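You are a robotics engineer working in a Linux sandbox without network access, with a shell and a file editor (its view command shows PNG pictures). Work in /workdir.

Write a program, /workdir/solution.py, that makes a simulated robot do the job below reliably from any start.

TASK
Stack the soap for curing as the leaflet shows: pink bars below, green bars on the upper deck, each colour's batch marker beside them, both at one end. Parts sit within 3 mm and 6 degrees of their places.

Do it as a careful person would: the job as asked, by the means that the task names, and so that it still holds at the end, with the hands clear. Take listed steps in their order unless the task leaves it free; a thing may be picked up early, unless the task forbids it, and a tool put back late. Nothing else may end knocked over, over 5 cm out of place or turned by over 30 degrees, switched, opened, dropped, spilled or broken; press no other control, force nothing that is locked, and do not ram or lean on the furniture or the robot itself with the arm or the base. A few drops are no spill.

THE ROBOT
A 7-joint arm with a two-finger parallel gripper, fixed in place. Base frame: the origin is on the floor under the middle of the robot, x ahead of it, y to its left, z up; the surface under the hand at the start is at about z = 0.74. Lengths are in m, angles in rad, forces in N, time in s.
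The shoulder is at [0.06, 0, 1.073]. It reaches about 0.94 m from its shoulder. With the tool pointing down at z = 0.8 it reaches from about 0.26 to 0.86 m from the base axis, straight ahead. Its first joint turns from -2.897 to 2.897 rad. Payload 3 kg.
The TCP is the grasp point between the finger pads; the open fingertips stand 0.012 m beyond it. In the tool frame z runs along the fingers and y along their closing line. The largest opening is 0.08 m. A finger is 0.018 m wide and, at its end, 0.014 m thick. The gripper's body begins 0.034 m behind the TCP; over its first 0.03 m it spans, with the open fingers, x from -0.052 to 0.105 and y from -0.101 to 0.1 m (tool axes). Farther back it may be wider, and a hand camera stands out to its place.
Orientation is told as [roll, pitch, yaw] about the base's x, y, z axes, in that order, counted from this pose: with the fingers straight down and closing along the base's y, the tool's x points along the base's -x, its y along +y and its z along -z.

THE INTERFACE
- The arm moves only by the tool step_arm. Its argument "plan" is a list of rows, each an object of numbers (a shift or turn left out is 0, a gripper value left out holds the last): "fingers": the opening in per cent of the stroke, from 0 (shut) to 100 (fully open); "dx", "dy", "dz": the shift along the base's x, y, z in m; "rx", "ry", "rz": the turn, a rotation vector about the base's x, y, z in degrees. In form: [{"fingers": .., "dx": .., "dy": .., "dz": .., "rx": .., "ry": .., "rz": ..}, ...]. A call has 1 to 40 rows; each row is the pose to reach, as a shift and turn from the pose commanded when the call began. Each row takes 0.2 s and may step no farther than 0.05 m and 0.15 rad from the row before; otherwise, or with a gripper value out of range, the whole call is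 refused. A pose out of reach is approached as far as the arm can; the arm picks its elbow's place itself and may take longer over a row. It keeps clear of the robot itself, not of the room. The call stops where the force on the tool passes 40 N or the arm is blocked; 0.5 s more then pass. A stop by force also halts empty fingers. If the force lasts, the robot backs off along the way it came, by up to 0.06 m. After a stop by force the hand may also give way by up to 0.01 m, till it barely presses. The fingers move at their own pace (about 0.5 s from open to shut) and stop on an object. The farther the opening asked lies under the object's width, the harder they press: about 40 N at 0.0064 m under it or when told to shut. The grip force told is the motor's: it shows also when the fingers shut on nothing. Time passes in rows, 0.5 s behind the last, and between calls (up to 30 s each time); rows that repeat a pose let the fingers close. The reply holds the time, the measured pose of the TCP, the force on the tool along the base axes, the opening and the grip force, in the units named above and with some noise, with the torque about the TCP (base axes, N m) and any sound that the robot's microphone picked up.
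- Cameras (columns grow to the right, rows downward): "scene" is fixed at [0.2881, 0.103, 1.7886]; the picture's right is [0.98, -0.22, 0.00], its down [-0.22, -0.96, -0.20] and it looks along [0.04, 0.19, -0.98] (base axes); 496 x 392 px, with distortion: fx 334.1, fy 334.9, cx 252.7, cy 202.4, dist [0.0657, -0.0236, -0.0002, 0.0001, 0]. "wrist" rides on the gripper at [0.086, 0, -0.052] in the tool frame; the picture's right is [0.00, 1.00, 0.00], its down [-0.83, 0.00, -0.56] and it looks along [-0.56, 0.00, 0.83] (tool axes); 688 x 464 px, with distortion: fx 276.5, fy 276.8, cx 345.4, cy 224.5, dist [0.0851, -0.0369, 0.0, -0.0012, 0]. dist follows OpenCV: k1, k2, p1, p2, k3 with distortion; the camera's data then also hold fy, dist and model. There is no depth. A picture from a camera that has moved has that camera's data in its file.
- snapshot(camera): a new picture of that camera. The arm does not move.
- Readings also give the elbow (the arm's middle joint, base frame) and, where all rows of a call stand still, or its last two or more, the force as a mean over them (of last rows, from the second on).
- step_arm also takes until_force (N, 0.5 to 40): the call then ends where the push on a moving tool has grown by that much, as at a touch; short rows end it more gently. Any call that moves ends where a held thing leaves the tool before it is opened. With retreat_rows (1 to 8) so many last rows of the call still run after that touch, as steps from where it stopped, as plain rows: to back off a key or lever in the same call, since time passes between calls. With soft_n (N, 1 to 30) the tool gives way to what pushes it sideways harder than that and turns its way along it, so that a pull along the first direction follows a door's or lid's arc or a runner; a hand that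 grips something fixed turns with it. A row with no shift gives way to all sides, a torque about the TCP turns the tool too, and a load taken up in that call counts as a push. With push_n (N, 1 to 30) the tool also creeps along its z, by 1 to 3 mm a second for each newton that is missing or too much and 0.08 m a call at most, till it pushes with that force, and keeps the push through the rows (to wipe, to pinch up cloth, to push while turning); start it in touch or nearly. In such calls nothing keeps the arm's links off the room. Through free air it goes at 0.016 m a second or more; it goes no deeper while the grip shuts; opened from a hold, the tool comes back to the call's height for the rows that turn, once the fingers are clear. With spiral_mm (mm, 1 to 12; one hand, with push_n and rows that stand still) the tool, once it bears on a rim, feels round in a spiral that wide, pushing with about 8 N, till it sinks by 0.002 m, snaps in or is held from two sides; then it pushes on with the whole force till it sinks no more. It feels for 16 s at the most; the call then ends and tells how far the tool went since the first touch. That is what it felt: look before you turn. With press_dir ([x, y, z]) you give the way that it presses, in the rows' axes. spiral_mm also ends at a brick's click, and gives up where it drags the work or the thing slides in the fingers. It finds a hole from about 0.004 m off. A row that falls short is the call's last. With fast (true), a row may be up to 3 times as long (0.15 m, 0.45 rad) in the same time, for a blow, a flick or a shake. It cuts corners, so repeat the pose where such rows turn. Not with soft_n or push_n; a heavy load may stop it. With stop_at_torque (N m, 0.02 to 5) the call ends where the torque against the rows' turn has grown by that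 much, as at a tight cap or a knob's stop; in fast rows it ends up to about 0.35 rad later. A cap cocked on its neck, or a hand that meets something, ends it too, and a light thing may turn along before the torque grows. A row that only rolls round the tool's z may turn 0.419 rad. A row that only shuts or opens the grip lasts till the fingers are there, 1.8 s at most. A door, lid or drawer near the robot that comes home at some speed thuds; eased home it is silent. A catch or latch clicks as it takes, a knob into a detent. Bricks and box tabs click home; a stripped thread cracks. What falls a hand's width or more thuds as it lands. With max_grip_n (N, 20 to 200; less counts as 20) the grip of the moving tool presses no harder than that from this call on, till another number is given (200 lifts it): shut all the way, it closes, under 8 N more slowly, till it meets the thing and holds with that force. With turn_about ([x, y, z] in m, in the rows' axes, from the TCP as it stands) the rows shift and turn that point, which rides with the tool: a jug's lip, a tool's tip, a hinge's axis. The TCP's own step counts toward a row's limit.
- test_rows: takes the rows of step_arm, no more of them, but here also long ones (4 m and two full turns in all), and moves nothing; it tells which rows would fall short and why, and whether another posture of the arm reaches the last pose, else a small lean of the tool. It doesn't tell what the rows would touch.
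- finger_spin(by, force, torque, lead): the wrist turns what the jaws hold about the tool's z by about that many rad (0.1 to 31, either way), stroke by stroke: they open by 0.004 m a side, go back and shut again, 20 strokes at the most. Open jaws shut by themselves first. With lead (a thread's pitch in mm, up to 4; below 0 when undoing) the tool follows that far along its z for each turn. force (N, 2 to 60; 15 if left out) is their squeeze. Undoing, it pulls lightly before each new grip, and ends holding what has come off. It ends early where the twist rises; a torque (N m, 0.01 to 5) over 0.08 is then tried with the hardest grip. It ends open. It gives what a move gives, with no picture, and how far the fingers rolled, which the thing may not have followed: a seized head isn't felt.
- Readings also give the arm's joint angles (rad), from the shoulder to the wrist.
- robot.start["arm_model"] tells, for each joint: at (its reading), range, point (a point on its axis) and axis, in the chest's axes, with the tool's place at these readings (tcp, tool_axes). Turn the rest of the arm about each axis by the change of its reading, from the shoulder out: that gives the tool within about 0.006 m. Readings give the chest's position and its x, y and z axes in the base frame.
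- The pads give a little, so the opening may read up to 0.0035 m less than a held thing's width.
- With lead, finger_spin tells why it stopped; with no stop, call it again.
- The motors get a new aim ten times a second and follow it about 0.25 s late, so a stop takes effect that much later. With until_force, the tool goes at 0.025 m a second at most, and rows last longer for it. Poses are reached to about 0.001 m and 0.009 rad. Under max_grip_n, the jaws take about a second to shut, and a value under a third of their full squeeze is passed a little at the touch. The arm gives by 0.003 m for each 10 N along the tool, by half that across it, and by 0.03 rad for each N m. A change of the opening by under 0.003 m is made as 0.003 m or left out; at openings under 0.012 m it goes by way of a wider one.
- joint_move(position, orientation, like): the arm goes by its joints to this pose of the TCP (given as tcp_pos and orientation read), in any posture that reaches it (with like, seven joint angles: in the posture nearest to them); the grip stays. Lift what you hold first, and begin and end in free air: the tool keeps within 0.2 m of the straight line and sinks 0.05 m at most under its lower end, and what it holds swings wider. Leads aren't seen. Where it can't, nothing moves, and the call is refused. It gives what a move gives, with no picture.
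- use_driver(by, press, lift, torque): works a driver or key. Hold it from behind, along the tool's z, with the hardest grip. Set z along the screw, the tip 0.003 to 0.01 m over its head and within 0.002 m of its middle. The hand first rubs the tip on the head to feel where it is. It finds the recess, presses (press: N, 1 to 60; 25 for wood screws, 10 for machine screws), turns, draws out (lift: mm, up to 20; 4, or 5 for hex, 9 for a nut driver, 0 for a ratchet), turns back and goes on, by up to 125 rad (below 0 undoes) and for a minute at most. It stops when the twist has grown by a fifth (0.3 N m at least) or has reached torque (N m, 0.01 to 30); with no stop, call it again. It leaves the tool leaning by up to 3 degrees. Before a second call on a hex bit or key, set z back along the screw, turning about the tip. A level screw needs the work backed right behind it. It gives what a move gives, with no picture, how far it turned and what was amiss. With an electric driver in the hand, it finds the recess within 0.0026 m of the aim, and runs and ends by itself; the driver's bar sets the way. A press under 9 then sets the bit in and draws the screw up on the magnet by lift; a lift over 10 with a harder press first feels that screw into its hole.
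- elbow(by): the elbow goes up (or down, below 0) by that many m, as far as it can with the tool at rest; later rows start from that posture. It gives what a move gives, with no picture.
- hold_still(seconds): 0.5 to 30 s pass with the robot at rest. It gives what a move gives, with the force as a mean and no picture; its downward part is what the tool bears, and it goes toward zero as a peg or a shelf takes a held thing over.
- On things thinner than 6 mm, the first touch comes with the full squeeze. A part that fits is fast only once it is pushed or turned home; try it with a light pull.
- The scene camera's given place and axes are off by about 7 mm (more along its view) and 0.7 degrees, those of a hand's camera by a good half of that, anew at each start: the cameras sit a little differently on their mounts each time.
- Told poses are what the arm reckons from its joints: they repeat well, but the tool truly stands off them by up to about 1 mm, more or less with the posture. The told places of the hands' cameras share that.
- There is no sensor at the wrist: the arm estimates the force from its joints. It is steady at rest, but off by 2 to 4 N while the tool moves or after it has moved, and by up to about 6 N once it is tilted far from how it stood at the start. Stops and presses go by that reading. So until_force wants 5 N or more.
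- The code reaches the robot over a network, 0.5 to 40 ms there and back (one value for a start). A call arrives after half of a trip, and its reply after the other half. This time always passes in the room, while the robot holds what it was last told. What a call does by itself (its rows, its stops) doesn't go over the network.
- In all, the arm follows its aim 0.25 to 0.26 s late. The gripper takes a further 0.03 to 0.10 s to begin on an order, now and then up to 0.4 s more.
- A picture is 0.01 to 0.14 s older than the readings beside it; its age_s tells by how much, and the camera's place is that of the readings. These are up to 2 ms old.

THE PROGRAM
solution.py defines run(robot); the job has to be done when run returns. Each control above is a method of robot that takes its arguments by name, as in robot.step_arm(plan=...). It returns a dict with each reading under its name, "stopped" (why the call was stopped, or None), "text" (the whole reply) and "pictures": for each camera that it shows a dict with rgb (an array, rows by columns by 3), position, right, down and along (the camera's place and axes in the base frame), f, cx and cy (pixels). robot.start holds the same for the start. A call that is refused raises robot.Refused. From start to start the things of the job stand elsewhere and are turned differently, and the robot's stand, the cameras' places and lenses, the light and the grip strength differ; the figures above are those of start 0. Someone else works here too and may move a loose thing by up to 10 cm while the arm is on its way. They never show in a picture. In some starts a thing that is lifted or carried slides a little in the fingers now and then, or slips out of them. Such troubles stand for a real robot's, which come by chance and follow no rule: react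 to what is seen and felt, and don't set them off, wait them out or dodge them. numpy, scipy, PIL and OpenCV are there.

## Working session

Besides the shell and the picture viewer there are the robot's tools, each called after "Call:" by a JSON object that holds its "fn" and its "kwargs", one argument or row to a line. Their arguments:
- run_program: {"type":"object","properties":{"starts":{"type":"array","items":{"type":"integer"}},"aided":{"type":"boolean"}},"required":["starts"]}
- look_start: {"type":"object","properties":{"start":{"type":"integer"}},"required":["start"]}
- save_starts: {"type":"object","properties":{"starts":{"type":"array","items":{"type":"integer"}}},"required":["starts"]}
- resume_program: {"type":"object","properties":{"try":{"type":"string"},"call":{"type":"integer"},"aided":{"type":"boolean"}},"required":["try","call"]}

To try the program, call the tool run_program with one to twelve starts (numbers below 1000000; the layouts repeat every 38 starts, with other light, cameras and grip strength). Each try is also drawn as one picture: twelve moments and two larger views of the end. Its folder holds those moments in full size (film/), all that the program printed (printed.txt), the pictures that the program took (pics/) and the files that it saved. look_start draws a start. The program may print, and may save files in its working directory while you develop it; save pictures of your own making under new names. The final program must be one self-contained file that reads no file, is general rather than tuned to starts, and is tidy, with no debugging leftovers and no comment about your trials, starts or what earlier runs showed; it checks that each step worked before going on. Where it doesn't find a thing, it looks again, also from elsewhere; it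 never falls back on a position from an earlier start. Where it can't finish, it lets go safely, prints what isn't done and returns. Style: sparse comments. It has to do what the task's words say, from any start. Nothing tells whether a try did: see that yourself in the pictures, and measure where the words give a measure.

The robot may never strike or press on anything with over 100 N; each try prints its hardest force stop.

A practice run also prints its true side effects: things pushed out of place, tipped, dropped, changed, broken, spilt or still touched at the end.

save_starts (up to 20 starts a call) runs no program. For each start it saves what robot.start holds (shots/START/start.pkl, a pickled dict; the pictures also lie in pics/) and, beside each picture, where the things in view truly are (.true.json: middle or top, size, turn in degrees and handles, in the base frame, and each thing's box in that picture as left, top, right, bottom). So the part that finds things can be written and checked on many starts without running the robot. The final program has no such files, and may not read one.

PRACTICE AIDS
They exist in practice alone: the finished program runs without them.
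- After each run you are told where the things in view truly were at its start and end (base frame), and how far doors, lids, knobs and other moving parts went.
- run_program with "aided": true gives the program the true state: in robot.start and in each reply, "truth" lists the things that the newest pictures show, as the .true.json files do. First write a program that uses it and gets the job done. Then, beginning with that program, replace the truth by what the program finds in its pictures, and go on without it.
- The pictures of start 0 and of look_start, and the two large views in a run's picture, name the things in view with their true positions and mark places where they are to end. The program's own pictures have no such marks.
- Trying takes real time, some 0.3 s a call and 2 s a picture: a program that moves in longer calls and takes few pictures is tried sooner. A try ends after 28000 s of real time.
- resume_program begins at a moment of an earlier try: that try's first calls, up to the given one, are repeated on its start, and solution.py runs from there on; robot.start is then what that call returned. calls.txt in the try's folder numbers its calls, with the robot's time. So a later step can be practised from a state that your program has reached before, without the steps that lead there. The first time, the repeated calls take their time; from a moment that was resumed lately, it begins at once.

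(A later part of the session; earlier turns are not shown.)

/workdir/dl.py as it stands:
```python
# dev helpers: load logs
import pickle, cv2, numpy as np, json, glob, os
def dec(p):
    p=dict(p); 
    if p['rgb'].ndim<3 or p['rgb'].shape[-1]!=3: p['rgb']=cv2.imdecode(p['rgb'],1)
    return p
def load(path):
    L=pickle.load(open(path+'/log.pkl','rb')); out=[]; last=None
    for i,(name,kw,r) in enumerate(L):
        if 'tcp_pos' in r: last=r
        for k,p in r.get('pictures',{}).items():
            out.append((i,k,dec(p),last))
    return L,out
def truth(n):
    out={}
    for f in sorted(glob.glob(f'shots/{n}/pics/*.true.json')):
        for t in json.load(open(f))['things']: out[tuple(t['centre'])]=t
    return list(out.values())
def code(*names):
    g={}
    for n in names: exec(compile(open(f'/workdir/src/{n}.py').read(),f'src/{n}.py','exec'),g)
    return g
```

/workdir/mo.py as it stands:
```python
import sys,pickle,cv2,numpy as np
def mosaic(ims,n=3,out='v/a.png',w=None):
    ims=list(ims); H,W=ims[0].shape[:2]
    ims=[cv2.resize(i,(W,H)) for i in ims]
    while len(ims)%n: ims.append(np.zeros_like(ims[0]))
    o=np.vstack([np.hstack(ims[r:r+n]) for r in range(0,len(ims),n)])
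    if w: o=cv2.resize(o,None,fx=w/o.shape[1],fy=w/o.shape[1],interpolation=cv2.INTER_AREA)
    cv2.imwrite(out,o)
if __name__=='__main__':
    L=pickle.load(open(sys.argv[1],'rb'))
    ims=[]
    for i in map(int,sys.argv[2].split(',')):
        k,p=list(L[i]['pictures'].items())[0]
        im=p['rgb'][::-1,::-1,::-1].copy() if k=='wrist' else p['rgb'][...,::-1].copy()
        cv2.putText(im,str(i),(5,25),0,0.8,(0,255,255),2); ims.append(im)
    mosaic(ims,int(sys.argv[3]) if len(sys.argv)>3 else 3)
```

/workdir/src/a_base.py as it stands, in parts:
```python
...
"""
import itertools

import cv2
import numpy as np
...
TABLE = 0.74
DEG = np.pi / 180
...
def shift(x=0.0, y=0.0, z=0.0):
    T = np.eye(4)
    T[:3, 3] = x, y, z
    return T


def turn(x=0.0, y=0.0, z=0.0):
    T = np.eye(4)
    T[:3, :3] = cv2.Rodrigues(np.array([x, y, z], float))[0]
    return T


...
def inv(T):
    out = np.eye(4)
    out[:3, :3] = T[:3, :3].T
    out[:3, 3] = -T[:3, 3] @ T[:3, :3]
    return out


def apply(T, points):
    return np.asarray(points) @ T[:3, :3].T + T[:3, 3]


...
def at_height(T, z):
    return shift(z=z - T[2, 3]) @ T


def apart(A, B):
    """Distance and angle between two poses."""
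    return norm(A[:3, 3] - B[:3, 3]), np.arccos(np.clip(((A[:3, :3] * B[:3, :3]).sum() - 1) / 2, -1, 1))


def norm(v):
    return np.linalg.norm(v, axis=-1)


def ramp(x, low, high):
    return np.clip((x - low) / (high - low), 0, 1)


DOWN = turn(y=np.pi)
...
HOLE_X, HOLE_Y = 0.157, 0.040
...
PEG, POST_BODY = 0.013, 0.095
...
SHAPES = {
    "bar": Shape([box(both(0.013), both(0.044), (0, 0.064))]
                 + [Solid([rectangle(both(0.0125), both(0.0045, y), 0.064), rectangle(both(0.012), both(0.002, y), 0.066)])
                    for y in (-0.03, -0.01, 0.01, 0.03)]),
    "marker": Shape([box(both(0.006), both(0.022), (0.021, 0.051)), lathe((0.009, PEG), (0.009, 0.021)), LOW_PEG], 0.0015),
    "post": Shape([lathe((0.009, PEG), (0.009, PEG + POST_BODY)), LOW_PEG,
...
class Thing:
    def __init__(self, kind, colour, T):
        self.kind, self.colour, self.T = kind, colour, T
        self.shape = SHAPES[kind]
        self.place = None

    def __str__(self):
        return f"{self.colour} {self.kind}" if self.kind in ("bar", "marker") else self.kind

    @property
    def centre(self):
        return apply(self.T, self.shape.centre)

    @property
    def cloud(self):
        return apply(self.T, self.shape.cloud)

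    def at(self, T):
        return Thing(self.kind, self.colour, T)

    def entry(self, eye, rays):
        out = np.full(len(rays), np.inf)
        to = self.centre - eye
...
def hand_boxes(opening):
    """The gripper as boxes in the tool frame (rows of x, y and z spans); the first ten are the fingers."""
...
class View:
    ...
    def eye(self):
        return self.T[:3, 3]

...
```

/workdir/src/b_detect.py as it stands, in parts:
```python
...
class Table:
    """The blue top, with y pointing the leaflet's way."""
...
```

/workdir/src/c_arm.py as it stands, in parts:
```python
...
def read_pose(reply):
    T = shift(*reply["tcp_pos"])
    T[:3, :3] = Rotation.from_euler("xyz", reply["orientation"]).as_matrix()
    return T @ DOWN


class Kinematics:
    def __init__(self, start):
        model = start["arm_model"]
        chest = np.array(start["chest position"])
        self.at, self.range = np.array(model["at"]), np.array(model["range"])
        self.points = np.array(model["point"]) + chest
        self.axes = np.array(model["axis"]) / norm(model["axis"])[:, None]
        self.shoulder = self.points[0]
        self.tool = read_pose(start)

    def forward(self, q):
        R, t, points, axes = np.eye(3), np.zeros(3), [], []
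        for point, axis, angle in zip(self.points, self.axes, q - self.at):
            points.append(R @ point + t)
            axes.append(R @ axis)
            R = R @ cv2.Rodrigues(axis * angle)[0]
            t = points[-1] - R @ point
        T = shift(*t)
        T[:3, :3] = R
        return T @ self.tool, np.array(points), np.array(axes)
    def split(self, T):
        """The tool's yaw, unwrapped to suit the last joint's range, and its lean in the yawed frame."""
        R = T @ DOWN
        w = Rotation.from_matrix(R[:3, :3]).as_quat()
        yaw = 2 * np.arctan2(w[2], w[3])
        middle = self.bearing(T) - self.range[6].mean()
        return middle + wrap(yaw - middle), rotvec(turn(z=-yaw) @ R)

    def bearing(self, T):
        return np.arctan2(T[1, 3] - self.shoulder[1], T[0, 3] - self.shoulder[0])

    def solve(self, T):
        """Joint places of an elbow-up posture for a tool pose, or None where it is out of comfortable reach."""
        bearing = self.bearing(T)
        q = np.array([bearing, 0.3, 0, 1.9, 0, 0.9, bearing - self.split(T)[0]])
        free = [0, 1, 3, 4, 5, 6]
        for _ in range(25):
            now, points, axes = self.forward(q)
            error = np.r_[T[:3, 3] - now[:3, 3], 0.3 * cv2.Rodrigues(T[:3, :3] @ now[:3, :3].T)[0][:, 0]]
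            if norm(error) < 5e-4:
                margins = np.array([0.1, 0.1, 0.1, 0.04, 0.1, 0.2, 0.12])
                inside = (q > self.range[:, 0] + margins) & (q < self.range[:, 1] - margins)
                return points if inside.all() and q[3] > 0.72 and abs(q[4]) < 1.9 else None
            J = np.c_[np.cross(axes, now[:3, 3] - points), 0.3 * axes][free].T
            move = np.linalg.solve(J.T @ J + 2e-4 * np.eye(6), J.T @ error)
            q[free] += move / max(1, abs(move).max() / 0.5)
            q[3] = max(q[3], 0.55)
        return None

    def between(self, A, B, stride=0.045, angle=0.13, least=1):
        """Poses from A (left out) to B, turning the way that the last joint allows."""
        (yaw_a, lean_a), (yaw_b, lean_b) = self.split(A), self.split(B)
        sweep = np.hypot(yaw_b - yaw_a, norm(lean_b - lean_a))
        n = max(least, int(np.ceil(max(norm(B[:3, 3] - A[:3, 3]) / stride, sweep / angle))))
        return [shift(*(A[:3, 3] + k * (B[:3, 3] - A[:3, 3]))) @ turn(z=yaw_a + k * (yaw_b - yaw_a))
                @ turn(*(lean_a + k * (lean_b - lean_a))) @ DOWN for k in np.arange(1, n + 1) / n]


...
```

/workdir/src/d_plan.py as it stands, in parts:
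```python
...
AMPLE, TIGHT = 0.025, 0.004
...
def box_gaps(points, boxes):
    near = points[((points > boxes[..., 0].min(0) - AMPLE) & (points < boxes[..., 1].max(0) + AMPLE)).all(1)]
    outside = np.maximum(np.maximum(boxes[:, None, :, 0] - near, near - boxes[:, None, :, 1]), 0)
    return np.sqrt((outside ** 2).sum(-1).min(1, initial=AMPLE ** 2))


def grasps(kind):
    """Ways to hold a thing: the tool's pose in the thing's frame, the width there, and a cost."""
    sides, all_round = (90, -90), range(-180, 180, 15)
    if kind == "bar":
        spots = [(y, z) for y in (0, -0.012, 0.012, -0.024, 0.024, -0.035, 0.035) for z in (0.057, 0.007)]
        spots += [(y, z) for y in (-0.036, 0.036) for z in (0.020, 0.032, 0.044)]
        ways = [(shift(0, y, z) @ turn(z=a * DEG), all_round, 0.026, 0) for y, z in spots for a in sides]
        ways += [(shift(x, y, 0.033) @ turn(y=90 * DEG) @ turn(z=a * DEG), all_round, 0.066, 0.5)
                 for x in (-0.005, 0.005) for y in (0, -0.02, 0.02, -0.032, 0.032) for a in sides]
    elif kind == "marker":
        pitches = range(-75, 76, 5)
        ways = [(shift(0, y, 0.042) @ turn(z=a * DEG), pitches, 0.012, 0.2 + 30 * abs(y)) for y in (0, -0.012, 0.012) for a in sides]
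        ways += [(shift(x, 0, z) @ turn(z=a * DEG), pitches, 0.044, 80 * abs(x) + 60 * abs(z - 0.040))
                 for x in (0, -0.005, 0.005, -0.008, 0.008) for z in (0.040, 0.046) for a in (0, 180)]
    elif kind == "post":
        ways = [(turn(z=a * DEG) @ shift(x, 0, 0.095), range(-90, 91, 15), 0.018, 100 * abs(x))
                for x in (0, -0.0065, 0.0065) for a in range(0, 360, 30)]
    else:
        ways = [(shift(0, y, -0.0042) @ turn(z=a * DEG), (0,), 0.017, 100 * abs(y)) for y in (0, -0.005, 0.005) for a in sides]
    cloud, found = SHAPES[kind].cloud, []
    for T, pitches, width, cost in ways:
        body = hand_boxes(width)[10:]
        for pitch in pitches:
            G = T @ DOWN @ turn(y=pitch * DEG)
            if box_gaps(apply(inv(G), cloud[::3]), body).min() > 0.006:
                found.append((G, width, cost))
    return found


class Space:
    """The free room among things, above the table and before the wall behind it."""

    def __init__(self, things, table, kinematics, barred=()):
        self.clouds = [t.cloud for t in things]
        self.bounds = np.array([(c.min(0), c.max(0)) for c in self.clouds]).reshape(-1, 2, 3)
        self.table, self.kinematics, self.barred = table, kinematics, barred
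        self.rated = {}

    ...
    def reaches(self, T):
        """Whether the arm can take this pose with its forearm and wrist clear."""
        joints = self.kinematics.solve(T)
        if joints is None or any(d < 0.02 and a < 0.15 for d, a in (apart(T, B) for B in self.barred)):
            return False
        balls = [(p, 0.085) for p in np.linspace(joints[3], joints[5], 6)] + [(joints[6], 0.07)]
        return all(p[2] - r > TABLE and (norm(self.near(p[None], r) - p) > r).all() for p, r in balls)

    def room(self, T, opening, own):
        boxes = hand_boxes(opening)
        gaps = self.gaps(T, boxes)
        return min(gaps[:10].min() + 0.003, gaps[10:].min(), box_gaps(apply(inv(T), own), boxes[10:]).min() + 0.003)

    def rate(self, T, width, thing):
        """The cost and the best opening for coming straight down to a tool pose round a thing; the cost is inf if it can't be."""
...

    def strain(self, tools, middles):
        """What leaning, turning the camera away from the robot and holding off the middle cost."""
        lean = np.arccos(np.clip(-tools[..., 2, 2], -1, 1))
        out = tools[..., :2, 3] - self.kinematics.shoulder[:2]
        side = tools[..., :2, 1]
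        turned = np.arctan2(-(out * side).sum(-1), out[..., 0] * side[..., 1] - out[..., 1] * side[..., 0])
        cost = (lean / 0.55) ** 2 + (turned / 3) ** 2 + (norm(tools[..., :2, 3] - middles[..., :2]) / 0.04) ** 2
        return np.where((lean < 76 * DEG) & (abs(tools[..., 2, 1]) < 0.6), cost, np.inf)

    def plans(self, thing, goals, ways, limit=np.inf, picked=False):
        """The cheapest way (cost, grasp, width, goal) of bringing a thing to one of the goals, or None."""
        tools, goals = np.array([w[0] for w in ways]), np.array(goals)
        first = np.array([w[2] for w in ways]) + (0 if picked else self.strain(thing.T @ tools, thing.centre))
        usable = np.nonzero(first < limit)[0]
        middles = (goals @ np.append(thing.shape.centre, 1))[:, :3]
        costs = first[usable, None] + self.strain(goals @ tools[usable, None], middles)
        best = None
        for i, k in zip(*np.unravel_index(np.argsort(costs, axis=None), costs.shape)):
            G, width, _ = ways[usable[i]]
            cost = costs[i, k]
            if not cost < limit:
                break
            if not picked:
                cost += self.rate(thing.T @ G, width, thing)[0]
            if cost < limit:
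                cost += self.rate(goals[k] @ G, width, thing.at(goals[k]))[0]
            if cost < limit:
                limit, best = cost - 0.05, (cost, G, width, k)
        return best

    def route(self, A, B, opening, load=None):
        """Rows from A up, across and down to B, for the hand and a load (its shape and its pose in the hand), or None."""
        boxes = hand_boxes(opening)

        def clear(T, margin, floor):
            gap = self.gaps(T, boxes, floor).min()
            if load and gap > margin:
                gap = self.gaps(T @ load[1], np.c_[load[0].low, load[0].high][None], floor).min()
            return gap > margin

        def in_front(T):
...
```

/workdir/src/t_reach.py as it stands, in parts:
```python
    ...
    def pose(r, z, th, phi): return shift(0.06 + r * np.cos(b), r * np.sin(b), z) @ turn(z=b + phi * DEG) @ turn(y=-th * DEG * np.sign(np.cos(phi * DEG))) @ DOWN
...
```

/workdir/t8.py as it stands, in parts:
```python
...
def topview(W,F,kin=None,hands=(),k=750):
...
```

```bash
cd /workdir && python - <<'EOF'
s=open('src/c_arm.py').read()
s=s.replace('''        self.tool = read_pose(start)
''','''        self.tool = read_pose(start)
        wrist = apply(inv(self.tool), self.points[5])
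        self.wrist_back, self.wrist_aside = -wrist[2], norm(wrist[:2])
        self.length = norm(self.points[3] - self.shoulder) + norm(self.points[5] - self.points[3])

    def slack(self, tools):
        """By how much the arm would be short of straight at each tool pose."""
        to = tools[..., :3, 3] - self.wrist_back * tools[..., :3, 2] - self.shoulder
        along = (to * tools[..., :3, 2]).sum(-1)
        return self.length - np.hypot(along, np.sqrt((to ** 2).sum(-1) - along ** 2) - self.wrist_aside)
''').replace("0.1, 0.2, 0.12])","0.1, 0.2, 0.03])").replace("q[3] > 0.72","q[3] > 0.58").replace("max(q[3], 0.55)","max(q[3], 0.52)")
open('src/c_arm.py','w').write(s)
s=open('src/a_base.py').read()
s=s.replace("import itertools\n","import itertools\nfrom collections import namedtuple\n")
s=s.replace('''    @property
    def cloud(self):''','''    @property
    def upright(self):
        return self.T[2, 2] > 0.97

    @property
    def cloud(self):''')
open('src/a_base.py','w').write(s)
s=open('src/d_plan.py').read()
a=s.index("def grasps(kind):"); b=s.index("class Space:")
s=s[:a]+'''# The tool's pose in the thing's frame and the room that the thing takes between the fingers, before and after they shut.
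Grasp = namedtuple("Grasp", "before span after width cost")
Plan = namedtuple("Plan", "cost thing grasp goal")


def grasps(kind):
    """All ways of holding a kind of thing. A standing marker may be met askew: it spins on its peg as the fingers shut."""
    sides, all_round, ways = (90, -90), range(-180, 180, 15), []
    if kind == "bar":
        spots = [(y, z) for y in (0, -0.012, 0.012, -0.024, 0.024, -0.035, 0.035) for z in (0.057, 0.007)]
        spots += [(y, z) for y in (-0.036, 0.036) for z in (0.020, 0.032, 0.044)]
        ways += [(shift(0, y, z), sides, all_round, (0,), 0.026, 0) for y, z in spots]
        ways += [(shift(x, y, 0.033) @ turn(y=90 * DEG), sides, all_round, (0,), 0.066, 0.5)
                 for x in (-0.005, 0.005) for y in (0, -0.02, 0.02, -0.032, 0.032)]
    elif kind == "marker":
        leaning, lying = range(-45, 46, 5), [s * a for s in (-1, 1) for a in (50, 55, 60, 65, 70, 90)]
        ways += [(shift(0, y, 0.043), sides, leaning, (0, -15, 15, -30, 30, -42, 42) if abs(y) < 0.015 else (0, -15, 15),
                  0.012, 0.2 + 40 * abs(y)) for y in (0, -0.011, 0.011, -0.019, 0.019)]
        ways += [(shift(x, 0, z), (0, 180), pitches, twists, 0.044, 80 * abs(x) + 60 * (z - 0.040))
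                 for x in (0, -0.005, 0.005, -0.008, 0.008) for z in (0.040, 0.046)
                 for pitches, twists in ((leaning, (0, -8, 8) if abs(x) != 0.005 else (0,)), (lying if x else (), (0,)))]
    elif kind == "post":
        ways += [(turn(z=a * DEG) @ shift(x, 0, 0.095), (0,), range(-90, 91, 15), (0,), 0.018, 100 * abs(x))
                 for x in (0, -0.0065, 0.0065) for a in range(0, 360, 30)]
    else:
        ways += [(shift(0, y, -0.0042), sides, (0,), (0,), 0.017, 100 * abs(y)) for y in (0, -0.005, 0.005)]
    found = []
    for T, yaws, pitches, twists, width, cost in ways:
        for yaw, pitch in itertools.product(yaws, pitches):
            held = turn(z=yaw * DEG) @ DOWN @ turn(y=pitch * DEG)
            if box_gaps(apply(inv(T @ held), SHAPES[kind].cloud[::3]), hand_boxes(width)[10:]).min() > 0.006:
                for twist in twists:
                    before = T @ turn(z=twist * DEG) @ held
                    span = 2 * abs(apply(inv(before), SHAPES[kind].solids[0].corners)[:, 1]).max() if twist else width
                    found.append(Grasp(before, span, T @ held, width, cost + (0.5 + abs(twist) / 20) * bool(twist)))
    return found


GRASPS = {kind: grasps(kind) for kind in ("bar", "marker", "post", "deck")}


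'''+s[b:]
a=s.index("    def strain(")
s=s[:a]+'''    def strain(self, tools, middles):
        """What leaning, stretching, turning the camera away from the robot and holding off the middle cost."""
        lean = np.arccos(np.clip(-tools[..., 2, 2], -1, 1))
        slack = self.kinematics.slack(tools)
        out = tools[..., :2, 3] - self.kinematics.shoulder[:2]
        side = tools[..., :2, 1]
        turned = np.arctan2(-(out * side).sum(-1), out[..., 0] * side[..., 1] - out[..., 1] * side[..., 0])
        cost = (lean / 0.55) ** 2 + ramp(slack, 0.012, 0) + (turned / 3) ** 2 + (norm(tools[..., :2, 3] - middles[..., :2]) / 0.04) ** 2
        return np.where((lean < 76 * DEG) & (abs(tools[..., 2, 1]) < 0.6) & (slack > 0.001), cost, np.inf)

    def plan(self, thing, goals, limit=np.inf, holding=None):
        """The cheapest plan for bringing a thing to one of the goal poses (`goal` is its index), or None."""
        ways = [holding] if holding else [g for g in GRASPS[thing.kind] if thing.upright or g.span == g.width]
        first = np.array([g.cost for g in ways])
        if not holding:
            first = first + self.strain(thing.T @ np.array([g.before for g in ways]), thing.centre)
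        goals, best = np.array(goals), None
        middles = (goals @ np.append(thing.shape.centre, 1))[:, :3]
        for i in np.argsort(first):
            grasp = ways[i]
            if not first[i] < limit:
                break
            costs = first[i] + self.strain(goals @ grasp.after, middles)
            if costs.min() < limit and not holding:
                costs += self.rate(thing.T @ grasp.before, grasp.span, thing)[0]
            for k in np.argsort(costs):
                if not costs[k] < limit:
                    break
                cost = costs[k] + self.rate(goals[k] @ grasp.after, grasp.width, thing.at(goals[k]))[0]
                if cost < limit:
                    limit, best = cost - 0.05, Plan(cost, thing, grasp, k)
        return best

    def route(self, A, B, opening, load=None):
        """Rows from A up, across and down to B, for the hand and a load (its shape and its pose in the hand), or None."""
        boxes, between = hand_boxes(opening), self.kinematics.between

        def gap(T, floor=TABLE):
            hand = self.gaps(T, boxes, floor).min()
            return min(hand, self.gaps(T @ load[1], np.c_[load[0].low, load[0].high][None], floor).min()) if load else hand

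        def in_front(T):
            return shift(*(-max(0, (inv(self.table.T) @ T)[1, 3] + 0.03) * self.table.T[:3, 1])) @ T

        halfway = between(A, B, 9, 9, 2)[0]
        centred = shift(*(apply(self.table.T, (0, -0.08, 0)) - halfway[:3, 3])) @ halfway
        for easing, height in itertools.product((9, 0.1), np.arange(max(A[2, 3], B[2, 3]), 1.25, 0.025)):
            ends = [at_height(T, height) for T in (A, B)]
            gaps = np.array([gap(T, TABLE + 0.065) for T in ends])
            if gaps.min() < (0.018 if easing > 1 else 0.003) or not all(self.reaches(T) for T in ends):
                continue
            if not all(gap(T) > 0.0005 for P, Q in zip((A, B), ends) for T in between(P, Q, 0.02)):
                continue

            def clear(T):
                return gap(T, TABLE + 0.065) > min(0.018, *(gaps - 0.002 + easing * norm(np.array(ends)[:, :3, 3] - T[:3, 3])))

            for vias in ([], [in_front(A), in_front(B)], [in_front(A), centred, in_front(B)]):
                stops = ends[:1] + [at_height(T, height) for T in vias] + ends[1:]
                across = [T for P, Q in zip(stops, stops[1:]) for T in between(P, Q, 0.022, 0.1)]
                if all(clear(T) for T in across) and all(self.reaches(T) for T in across[::2]):
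                    stops = [A] + stops + [B]
                    legs = [between(P, Q) for P, Q in zip(stops, stops[1:]) if max(apart(P, Q)) > 2e-4]
                    return [T for leg in legs for T in leg + leg[-1:]]
        return None
'''
open('src/d_plan.py','w').write(s)
EOF
cat > t9.py <<'EOF'
from t8 import *
print({k:len(v) for k,v in GRASPS.items()})
for n,col,drop in ((0,'pink',''),(0,'pink','bar'),(3,'pink',''),(3,'pink','post'),(3,'green','post'),(6,'pink',''),(6,'pink','post'),(9,'green','post'),(10,'pink',''),(5,'pink','')):
    L,P=load(f'runs/007_start{n}'); kin=Kinematics(L[0][2]); t0=time.time()
    W=[Thing(*w) for w in pickle.load(open(f'/tmp/world{n}.pkl','rb'))]
    class Tb: half=Table.half; T=W[2].T@shift(y=-0.088)
    t=[w for w in W if w.kind=='marker' and w.colour==col][0]
    sp=Space([w for w in W if w is not t and not (w.kind==drop and (drop!='bar' or w.colour=='pink'))],Tb,kin)
    ok=[];reach=0;room=0;st=0
    for g in GRASPS['marker']:
        T=t.T@g.before; w=g.width; G=g.after
        if not np.isfinite(sp.strain(T,t.centre)) or (not t.upright and g.span!=g.width): continue
        st+=1; reach+=kin.solve(T) is not None
        r=sp.rate(T,g.span,t)[0]
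        if np.isfinite(r): 
            pl=[round(float(sp.rate(W[0].T@shift(HOLE_X,0,-PEG)@turn(z=a)@G,w,t.at(W[0].T@shift(HOLE_X,0,-PEG)@turn(z=a)))[0]),1) for a in (0,np.pi)]
            ok.append((round(float(r+g.cost+sp.strain(T,t.centre)),1),round(w*1000),round(g.span*1000),round(np.degrees(np.arccos(-T[2,2]))),'dn' if T[2,0]<-0.01 else 'up',np.round(G[:3,3]*1000).astype(int).tolist(),pl))
    print(n,col,drop,'%.0fs'%(time.time()-t0),'strain',st,'reach',reach,'picks',len(ok),sorted(ok)[:2],'direct',[o for o in sorted(ok) if min(o[-1])<9][:1])
print(kin.wrist_back,kin.wrist_aside,kin.length)
EOF
python t9.py
```

```text
{'bar': 552, 'marker': 2002, 'post': 468, 'deck': 6}
0 pink  6s strain 216 reach 30 picks 0 [] direct []
0 pink bar 3s strain 216 reach 30 picks 0 [] direct []
3 pink  3s strain 350 reach 296 picks 0 [] direct []
3 pink post 3s strain 350 reach 296 picks 107 [(2.2, 44, 44, 30, 'dn', [0, 0, 46], [inf, inf]), (2.3, 44, 44, 30, 'dn', [-5, 0, 46], [inf, inf])] direct [(2.3, 44, 44, 35, 'up', [0, 0, 40], [0.0, inf])]
3 green post 1s strain 96 reach 70 picks 19 [(2.1, 12, 12, 30, 'dn', [0, 19, 43], [0.0, inf]), (2.6, 12, 12, 25, 'dn', [0, 19, 43], [0.0, 0.0])] direct [(2.1, 12, 12, 30, 'dn', [0, 19, 43], [0.0, inf])]
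6 pink  1s strain 116 reach 89 picks 0 [] direct []
6 pink post 1s strain 116 reach 89 picks 0 [] direct []
9 green post 1s strain 62 reach 46 picks 1 [(5.3, 12, 29, 30, 'up', [0, 11, 43], [0.0, inf])] direct [(5.3, 12, 29, 30, 'up', [0, 11, 43], [0.0, inf])]
10 pink  1s strain 90 reach 72 picks 0 [] direct []
5 pink  11s strain 1194 reach 1025 picks 146 [(2.2, 12, 32, 0, 'up', [0, 0, 43], [inf, inf]), (2.3, 12, 23, 0, 'up', [0, 0, 43], [inf, inf])] direct [(2.8, 44, 47, 20, 'dn', [-8, 0, 40], [0.0, inf])]
0.20710000000000006 0.08802329237196255 0.7192929763425477
```

```bash
cd /workdir && cat > t10.py <<'EOF'
from t8 import *
n=0
L,P=load(f'runs/007_start{n}'); kin=Kinematics(L[0][2])
W=[Thing(*w) for w in pickle.load(open(f'/tmp/world{n}.pkl','rb'))]
class Tb: half=Table.half; T=W[2].T@shift(y=-0.088)
t=[w for w in W if w.kind=='marker' and w.colour=='pink'][0]; print(np.round(t.T,3))
sp=Space([w for w in W if w is not t and not (w.kind=='bar' and w.colour=='pink')],Tb,kin)
np.set_printoptions(linewidth=200,suppress=True)
for g in GRASPS['marker']:
    T=t.T@g.before
    if g.span==g.width and np.isfinite(sp.strain(T,t.centre)) and abs(g.after[2,3]-0.046)<1e-4 and abs(g.after[0,3]+0.008)<1e-4:
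        print(round(np.degrees(np.arccos(-T[2,2]))),'dn' if T[2,0]<0 else 'up',round((kin.split(T)[0]-kin.bearing(T))/DEG),kin.solve(T) is not None,np.round(1000*sp.gaps(T,hand_boxes(0.052))).astype(int))
ims=[]
for n,i in (13,5),(13,8),(9,5),(14,5),(17,8),(18,5):
    L,P=load(f'runs/007_start{n}'); ims.append(np.clip(255*(P[i][2]['rgb'][::-1,::-1,::-1]/255)**0.7,0,255).astype('u1'))
mosaic(ims,3)
EOF
python t10.py
```

```text
[[-0.001  1.     0.01   0.212]
 [ 0.087  0.011 -0.996  0.665]
 [-0.996  0.    -0.087  0.75 ]
 [ 0.     0.     0.     1.   ]]
50 up 194 False [ 0  4  5  6  6  0 12 14 16 17  0  0 -2 21 15  0  0]
55 up 194 False [ 0  5  6  7  7  0 11 13 15 17  0  0 -7 24 10  0  0]
60 up 194 False [  0   6   7   8   9   1  10  12  13  16   0   0 -12  25   4   0   0]
65 up 194 False [  0   7   8   9  10   1   9  11  12  14   0   0 -18  25   0   0   0]
70 up 194 False [  0   8   9  10  11   2   8  10  10  12   0   0 -22  25   0   0   0]
75 up 194 False [  0   8   8   9  10   3   8   8   9  10   0   0 -27  25   0  -7   0]
75 dn 14 False [  3   8   8   9  10   0   8   8   9  10   0   0   0 -80 -47  -7   0]
70 dn 14 False [  2   8  10  10  12   0   8   9  10  11   0   0   0 -74 -40   0   0]
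65 dn 14 False [  1   9  11  12  14   0   7   8   9  10   0   0   0 -67 -33   0   0]
60 dn 14 False [  1  10  12  13  16   0   6   7   8   9   0   0   0 -60 -25   0   0]
55 dn 14 False [  0  11  13  15  17   0   5   6   7   7   0   0   6 -52 -17   0   0]
50 dn 14 False [  0  12  14  16  17   0   4   5   6   6   0   0  12 -44  -8   0   0]
45 up 194 False [ 0  4  4  5  5  0 13 15 16 17  0  0  0 21 20  0 10]
40 up 194 False [-1  3  4  4  4 -1 13 15 15 17  0  0  0 21 25  0 19]
35 up 194 False [-1  2  3  3  2 -1 12 15 15 17  0  0  0 21 25  6 25]
30 up 194 True [ 0  2  1  2  1  0 12 14 15 17  0  0  0 21 25 14 25]
25 up 194 False [ 0  1  0  1  0  0 11 14 15 17  0  0  0 21 25 22 25]
5 up 194 True [ 0  0  0  0  0  2  8 10 12 17  0  0  0 25 25  0 21]
45 dn 14 False [  0  13  15  16  17   0   4   4   5   5   0   0  16 -35   0   0  10]
40 dn 14 False [ -1  13  15  15  17  -1   3   4   4   4   0   0  13 -26   0   0  19]
35 dn 14 False [ -1  12  15  15  17  -1   2   3   3   2   0   0  12 -16   0   6  25]
30 dn 14 True [ 0 12 14 15 17  0  2  1  2  1  0  0 11 -7  0 14 25]
25 dn 14 False [ 0 11 14 15 17  0  1  0  1  0  0  0 11  0  0 22 25]
5 dn 14 True [ 2  8 10 12 17  0  0  0  0  0  0  0 12  0  1  0 21]
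```

View /workdir/v/a.png

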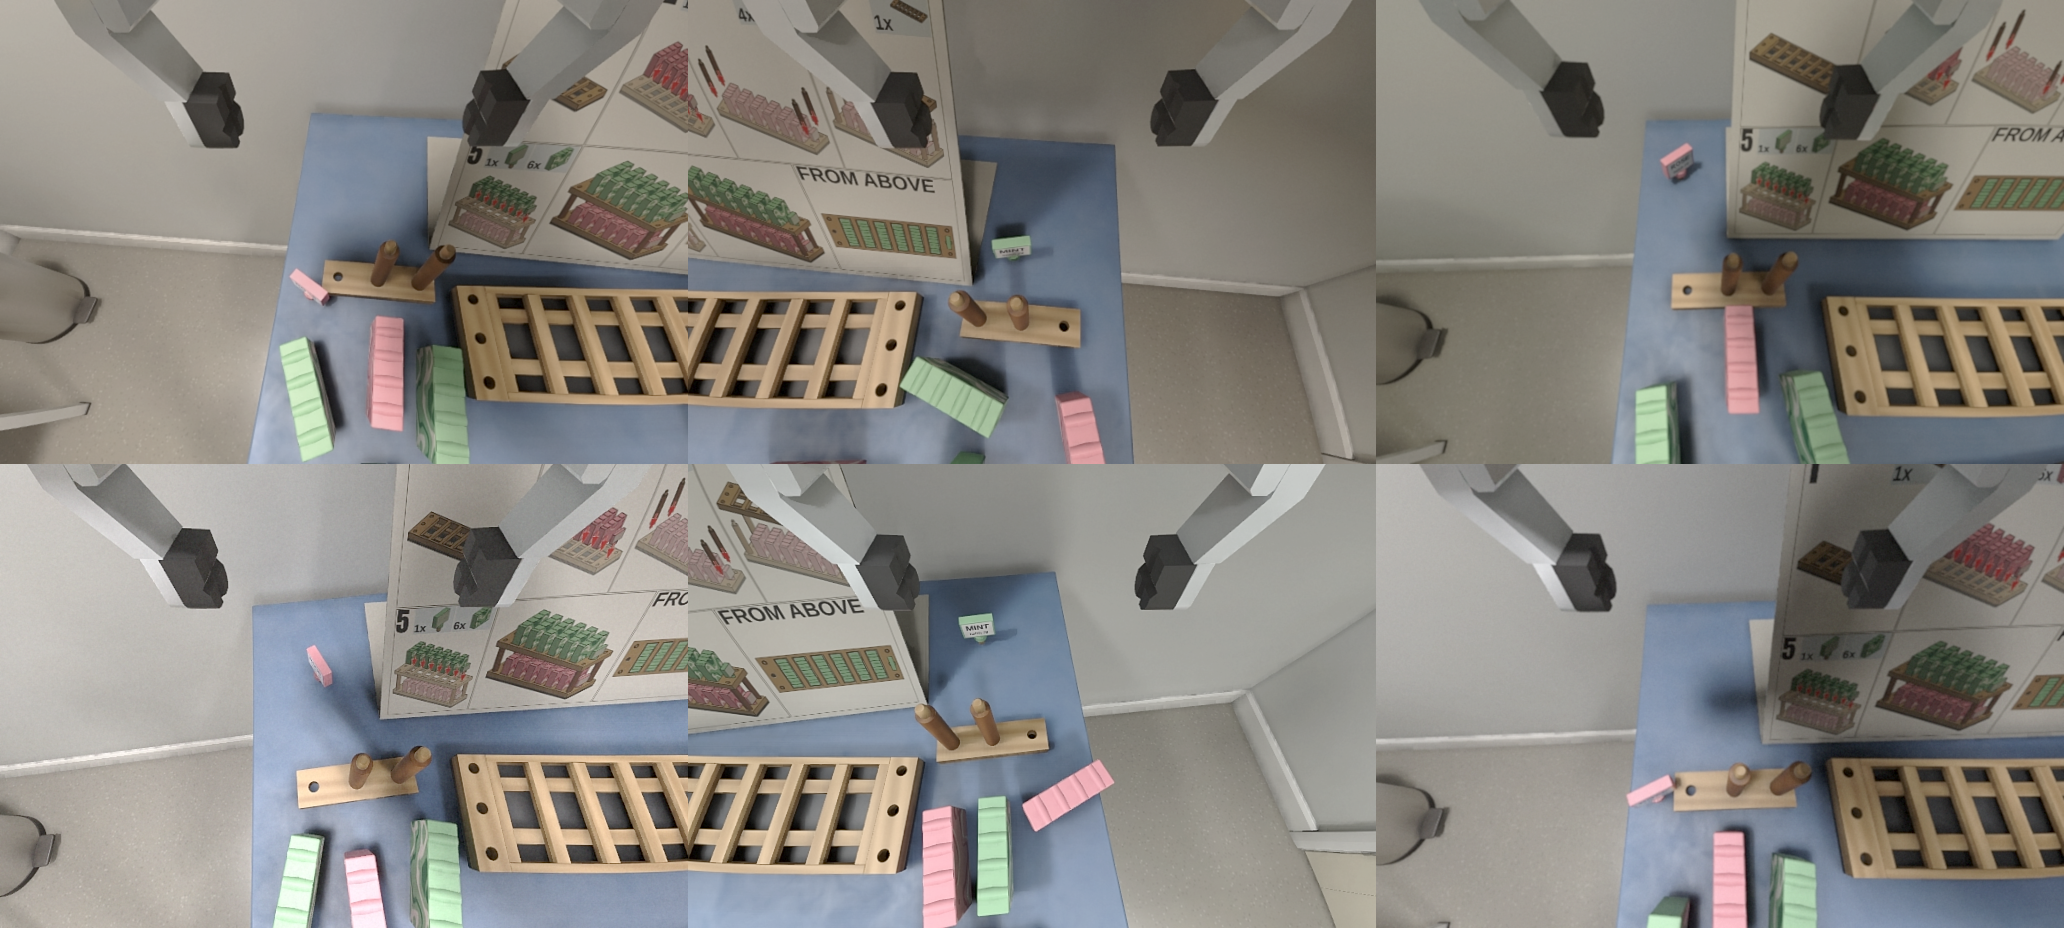

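```bash
cd /workdir && python - <<'EOF'
s=open('src/c_arm.py').read()
a=s.index("    def solve(self, T):"); b=s.index("    def between(")
s=s[:a]+'''    def solve(self, T):
        """Joint places of an elbow-up posture for a tool pose, or None where it is out of comfortable reach."""
        if self.slack(T) < 0.001:
            return None
        bearing = self.bearing(T)
        q = np.array([bearing, 0.3, 0, 1.9, 0, 0.9, bearing - self.split(T)[0]])
        low = np.maximum(self.range[:, 0] + 0.12, (-9, -9, -1.0, 0.55, -2.2, -9, -9))
        high = np.minimum(self.range[:, 1] - (0.12, 0.12, 0.12, 0.04, 0.12, 0.2, 0.12), (9, 9, 1.0, 9, 2.2, 9, 9))
        ease = np.array([1, 1, 0.5, 1, 0.6, 1, 1])
        for _ in range(30):
            now, points, axes = self.forward(q)
            error = np.r_[T[:3, 3] - now[:3, 3], 0.3 * cv2.Rodrigues(T[:3, :3] @ now[:3, :3].T)[0][:, 0]]
            if norm(error) < 7e-4:
                return points
            J, weights = np.c_[np.cross(axes, now[:3, 3] - points), 0.3 * axes].T, ease
            for _ in range(2):
                move = weights * J.T.dot(np.linalg.solve(J * weights @ J.T + 1e-4 * np.eye(6), error))
                weights = ease * ~((q <= low) & (move < 0) | (q >= high) & (move > 0))
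            q = np.clip(q + move / max(1, abs(move).max() / 0.5), low, high)
        return None

'''+s[b:]
open('src/c_arm.py','w').write(s)
s=open('src/d_plan.py').read()
a=s.index("def grasps(kind):"); b=s.index("GRASPS = ")
s=s[:a]+'''def grasps(kind):
    """All ways of holding a kind of thing. A standing marker may be met askew: the shutting fingers straighten it."""
    sides, all_round, square, ways = (90, -90), range(-180, 180, 15), [(0, 0)], []
    if kind == "bar":
        spots = [(y, z) for y in (0, -0.012, 0.012, -0.024, 0.024, -0.035, 0.035) for z in (0.057, 0.007)]
        spots += [(y, z) for y in (-0.036, 0.036) for z in (0.020, 0.032, 0.044)]
        ways += [(shift(0, y, z), sides, all_round, square, 0.026, 0) for y, z in spots]
        ways += [(shift(x, y, 0.033) @ turn(y=90 * DEG), sides, all_round, square, 0.066, 0.5)
                 for x in (-0.005, 0.005) for y in (0, -0.02, 0.02, -0.032, 0.032)]
    elif kind == "marker":
        leaning = [0] + [s * a for s in (-1, 1) for a in (10, 20, 25, 30, 35, 40, 45)]
        lying = [s * a for s in (-1, 1) for a in (40, 45, 50, 55, 60, 65, 70, 75, 95)]
        for y in (0, -0.011, 0.011, -0.019, 0.019):
            twists = (0, -15, 15, -30, 30, -42, 42) if abs(y) < 0.015 else (0, -15, 15)
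            ways.append((shift(0, y, 0.043), sides, leaning, list(itertools.product(twists, (0, -16, 16))), 0.012, 0.2 + 40 * abs(y)))
        for x, z in itertools.product((0, -0.008, 0.008), (0.040, 0.046)):
            askew = list(itertools.product((0, -8, 8), (0, -10, 10)))
            ways.append((shift(x, 0, z), (0, 180), leaning, askew, 0.044, 80 * abs(x) + 60 * (z - 0.040)))
        for x, z in itertools.product((-0.006, 0.006, -0.009, 0.009), (0.040, 0.046)):
            ways.append((shift(x, 0, z), (0, 180), lying, square, 0.044, 80 * abs(x) + 60 * (z - 0.040)))
    elif kind == "post":
        ways += [(turn(z=a * DEG) @ shift(x, 0, 0.095), (0,), range(-90, 91, 15), square, 0.018, 100 * abs(x))
                 for x in (0, -0.0065, 0.0065) for a in range(0, 360, 30)]
    else:
        ways += [(shift(0, y, -0.0042), sides, (0,), square, 0.017, 100 * abs(y)) for y in (0, -0.005, 0.005)]
    found = []
    for T, yaws, pitches, askew, width, cost in ways:
        for yaw, pitch in itertools.product(yaws, pitches):
            across, down = T @ turn(z=yaw * DEG), DOWN @ turn(y=pitch * DEG)
            if box_gaps(apply(inv(across @ down), SHAPES[kind].cloud[::3]), hand_boxes(width)[10:]).min() > 0.006:
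                for twist, roll in askew:
                    before = across @ turn(z=twist * DEG) @ turn(x=roll * DEG) @ down
                    span = 2 * abs(apply(inv(before), SHAPES[kind].solids[0].corners)[:, 1]).max() if twist or roll else width
                    found.append(Grasp(before, span, across @ down, width, cost + (0.5 + abs(twist) / 20) * bool(twist) + 2 * bool(roll)))
    return found


'''+s[b:]
a=s.index("    def room(self"); b=s.index("    def strain(")
s=s[:a]+'''    def room(self, T, width, thing):
        """The room left when coming straight down to a tool pose round a thing, and the opening that leaves most."""
        body, own, room = hand_boxes(0)[10:], thing.cloud[::2], AMPLE
        poses = [shift(z=rise) @ T for rise in (0, 0.015, 0.035, 0.06)]
        for P in poses:
            room = min(room, self.gaps(P, body).min())
            if room < TIGHT:
                return room, None
        room = min(room, *(box_gaps(apply(inv(P), own), body).min() + 0.003 for P in poses[:3]))
        options = [(min(extra / 2, *(self.gaps(P, hand_boxes(width + extra)[:10]).min() for P in poses[:3])) + 0.003, width + extra)
                   for extra in (min(0.016, 0.08 - width), 0.010, 0.0045)]
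        return min(room, max(options)[0]), max(options)[1]

    def rate(self, T, width, thing):
        """The cost of the narrowness round a tool pose, inf where the hand can't go there, and the opening to use."""
        key = (np.round(T, 4) + 0).tobytes(), width
        if key not in self.rated:
            room, opening = self.room(T, width, thing)
            fine = room >= TIGHT and self.reaches(T) and self.reaches(shift(z=0.08) @ T)
            self.rated[key] = (max(0, 0.010 - room) / 0.004) ** 2 if fine else np.inf, opening
        return self.rated[key]

'''+s[b:]
open('src/d_plan.py','w').write(s)
EOF
python t9.py; python t10.py | head -22
```

```text
{'bar': 552, 'marker': 4182, 'post': 468, 'deck': 6}
0 pink  1s strain 216 reach 84 picks 0 [] direct []
0 pink bar 1s strain 216 reach 84 picks 0 [] direct []
3 pink  2s strain 906 reach 867 picks 0 [] direct []
3 pink post 4s strain 906 reach 867 picks 255 [(2.2, 44, 44, 30, 'dn', [0, 0, 46], [0.0, inf]), (2.3, 44, 44, 35, 'up', [0, 0, 40], [0.0, inf])] direct [(2.2, 44, 44, 30, 'dn', [0, 0, 46], [0.0, inf])]
3 green post 2s strain 298 reach 270 picks 81 [(2.1, 12, 12, 30, 'dn', [0, 19, 43], [0.0, 0.0]), (2.6, 12, 12, 25, 'dn', [0, 19, 43], [0.0, 0.0])] direct [(2.1, 12, 12, 30, 'dn', [0, 19, 43], [0.0, 0.0])]
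6 pink  1s strain 372 reach 341 picks 0 [] direct []
6 pink post 1s strain 372 reach 341 picks 0 [] direct []
9 green post 1s strain 198 reach 189 picks 8 [(5.3, 12, 29, 30, 'up', [0, 11, 43], [0.0, 0.0]), (5.5, 12, 24, 38, 'up', [0, 0, 43], [0.0, 0.3])] direct [(5.3, 12, 29, 30, 'up', [0, 11, 43], [0.0, 0.0])]
10 pink  1s strain 292 reach 282 picks 1 [(9.2, 12, 63, 47, 'up', [0, 11, 43], [inf, inf])] direct []
5 pink  7s strain 2316 reach 2219 picks 211 [(0.9, 12, 12, 0, 'up', [0, 0, 43], [inf, inf]), (1.4, 12, 12, 0, 'up', [0, -11, 43], [inf, inf])] direct [(2.8, 44, 47, 20, 'dn', [-8, 0, 40], [0.0, inf])]
0.20710000000000006 0.08802329237196255 0.7192929763425477
[[-0.001  1.     0.01   0.212]
 [ 0.087  0.011 -0.996  0.665]
 [-0.996  0.    -0.087  0.75 ]
 [ 0.     0.     0.     1.   ]]
75 up 194 False [  0   8   8   9  10   3   8   8   9  10   0   0 -27  25   0  -7   0]
70 up 194 False [  0   8   9  10  11   2   8  10  10  12   0   0 -22  25   0   0   0]
65 up 194 False [  0   7   8   9  10   1   9  11  12  14   0   0 -18  25   0   0   0]
60 up 194 False [  0   6   7   8   9   1  10  12  13  16   0   0 -12  25   4   0   0]
55 up 194 False [ 0  5  6  7  7  0 11 13 15 17  0  0 -7 24 10  0  0]
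50 up 194 False [ 0  4  5  6  6  0 12 14 16 17  0  0 -2 21 15  0  0]
75 dn 14 False [  3   8   8   9  10   0   8   8   9  10   0   0   0 -80 -47  -7   0]
70 dn 14 False [  2   8  10  10  12   0   8   9  10  11   0   0   0 -74 -40   0   0]
65 dn 14 False [  1   9  11  12  14   0   7   8   9  10   0   0   0 -67 -33   0   0]
60 dn 14 False [  1  10  12  13  16   0   6   7   8   9   0   0   0 -60 -25   0   0]
55 dn 14 False [  0  11  13  15  17   0   5   6   7   7   0   0   6 -52 -17   0   0]
50 dn 14 False [  0  12  14  16  17   0   4   5   6   6   0   0  12 -44  -8   0   0]
```

```bash
cd /workdir && cat > t10.py <<'EOF'
from t8 import *
np.set_printoptions(linewidth=200,suppress=True)
ims=[]
for n in 6,10:
    L,P=load(f'runs/007_start{n}'); kin=Kinematics(L[0][2])
    W=[Thing(*w) for w in pickle.load(open(f'/tmp/world{n}.pkl','rb'))]
    class Tb: half=Table.half; T=W[2].T@shift(y=-0.088)
    t=[w for w in W if w.kind=='marker' and w.colour=='pink'][0]; print('marker in leaflet frame',np.round((inv(W[2].T)@t.T)[:2,3],3))
    sp=Space([w for w in W if w is not t and w.kind in('leaflet','holder')],Tb,kin)
    o=[]
    for g in GRASPS['marker']:
        T=t.T@g.before
        if np.isfinite(sp.strain(T,t.centre)) and kin.solve(T) is not None:
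            gp=np.round(1000*sp.gaps(T,hand_boxes(g.span+0.01))).astype(int)
            o.append((int(gp.min()),round(np.degrees(np.arccos(-T[2,2]))),'dn' if T[2,0]<0 else 'up',round(g.span*1000),round(g.cost,1),gp[10:].tolist(),sp.reaches(T),len(o),T))
    o.sort(key=lambda r:-r[0]+r[4]/10)
    for r in o[:5]: print(r[:-1])
    ims.append(topview(W,W[2].T@shift(-0.2,0),kin,[(o[0][-1],0.03)],k=1300))
# IK test
for th in 25,30,35,40,45,50,60,75:
    print(th,[''.join('#' if kin.solve(shift(0.06+r,0,0.76)@turn(z=phi*DEG)@turn(y=-th*DEG)@DOWN) is not None else '.' for r in np.arange(0.35,0.91,0.05)) for phi in (0,15,45,90,135,180)])
mosaic(ims,2)
EOF
python t10.py
```

```text
marker in leaflet frame [-0.298  0.037]
(15, 47, 'up', 49, 4.8, [16, 25, 15, 25, 25, 25, 25], True, 95)
(15, 38, 'up', 63, 5.2, [17, 25, 22, 25, 25, 25, 25], True, 208)
(15, 43, 'up', 63, 5.2, [20, 25, 17, 25, 25, 25, 25], True, 221)
(13, 43, 'up', 49, 4.8, [13, 25, 19, 25, 25, 25, 25], True, 83)
(12, 45, 'up', 53, 3.2, [12, 25, 17, 25, 25, 25, 25], True, 232)
marker in leaflet frame [-0.32  0.1 ]
(13, 47, 'up', 63, 5.2, [13, 25, 25, 25, 25, 25, 25], True, 135)
(9, 47, 'up', 43, 4.2, [9, 15, 25, 25, 25, 25, 25], True, 33)
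(6, 45, 'up', 38, 2.8, [6, 7, 25, 25, 25, 25, 25], True, 35)
(4, 43, 'up', 54, 4.6, [4, 14, 25, 25, 25, 25, 25], True, 117)
(4, 47, 'up', 54, 4.6, [4, 14, 25, 25, 25, 25, 25], True, 131)
25 ['...########.', '...########.', '##########..', '#########...', '########....', '########....']
30 ['....#######.', '....#######.', '###########.', '#########...', '########....', '#######.....']
35 ['......#####.', '.....######.', '###########.', '#########...', '########....', '#######.....']
40 ['.......####.', '......#####.', '###########.', '#########...', '#######.....', '######......']
45 ['........###.', '.......####.', '###########.', '#########...', '#######.....', '######......']
50 ['.........##.', '........###.', '###########.', '#########...', '#######.....', '######......']
60 ['..........#.', '.........##.', '###########.', '#########...', '######......', '#####.......']
75 ['............', '............', '###########.', '########....', '#####.......', '####........']
```

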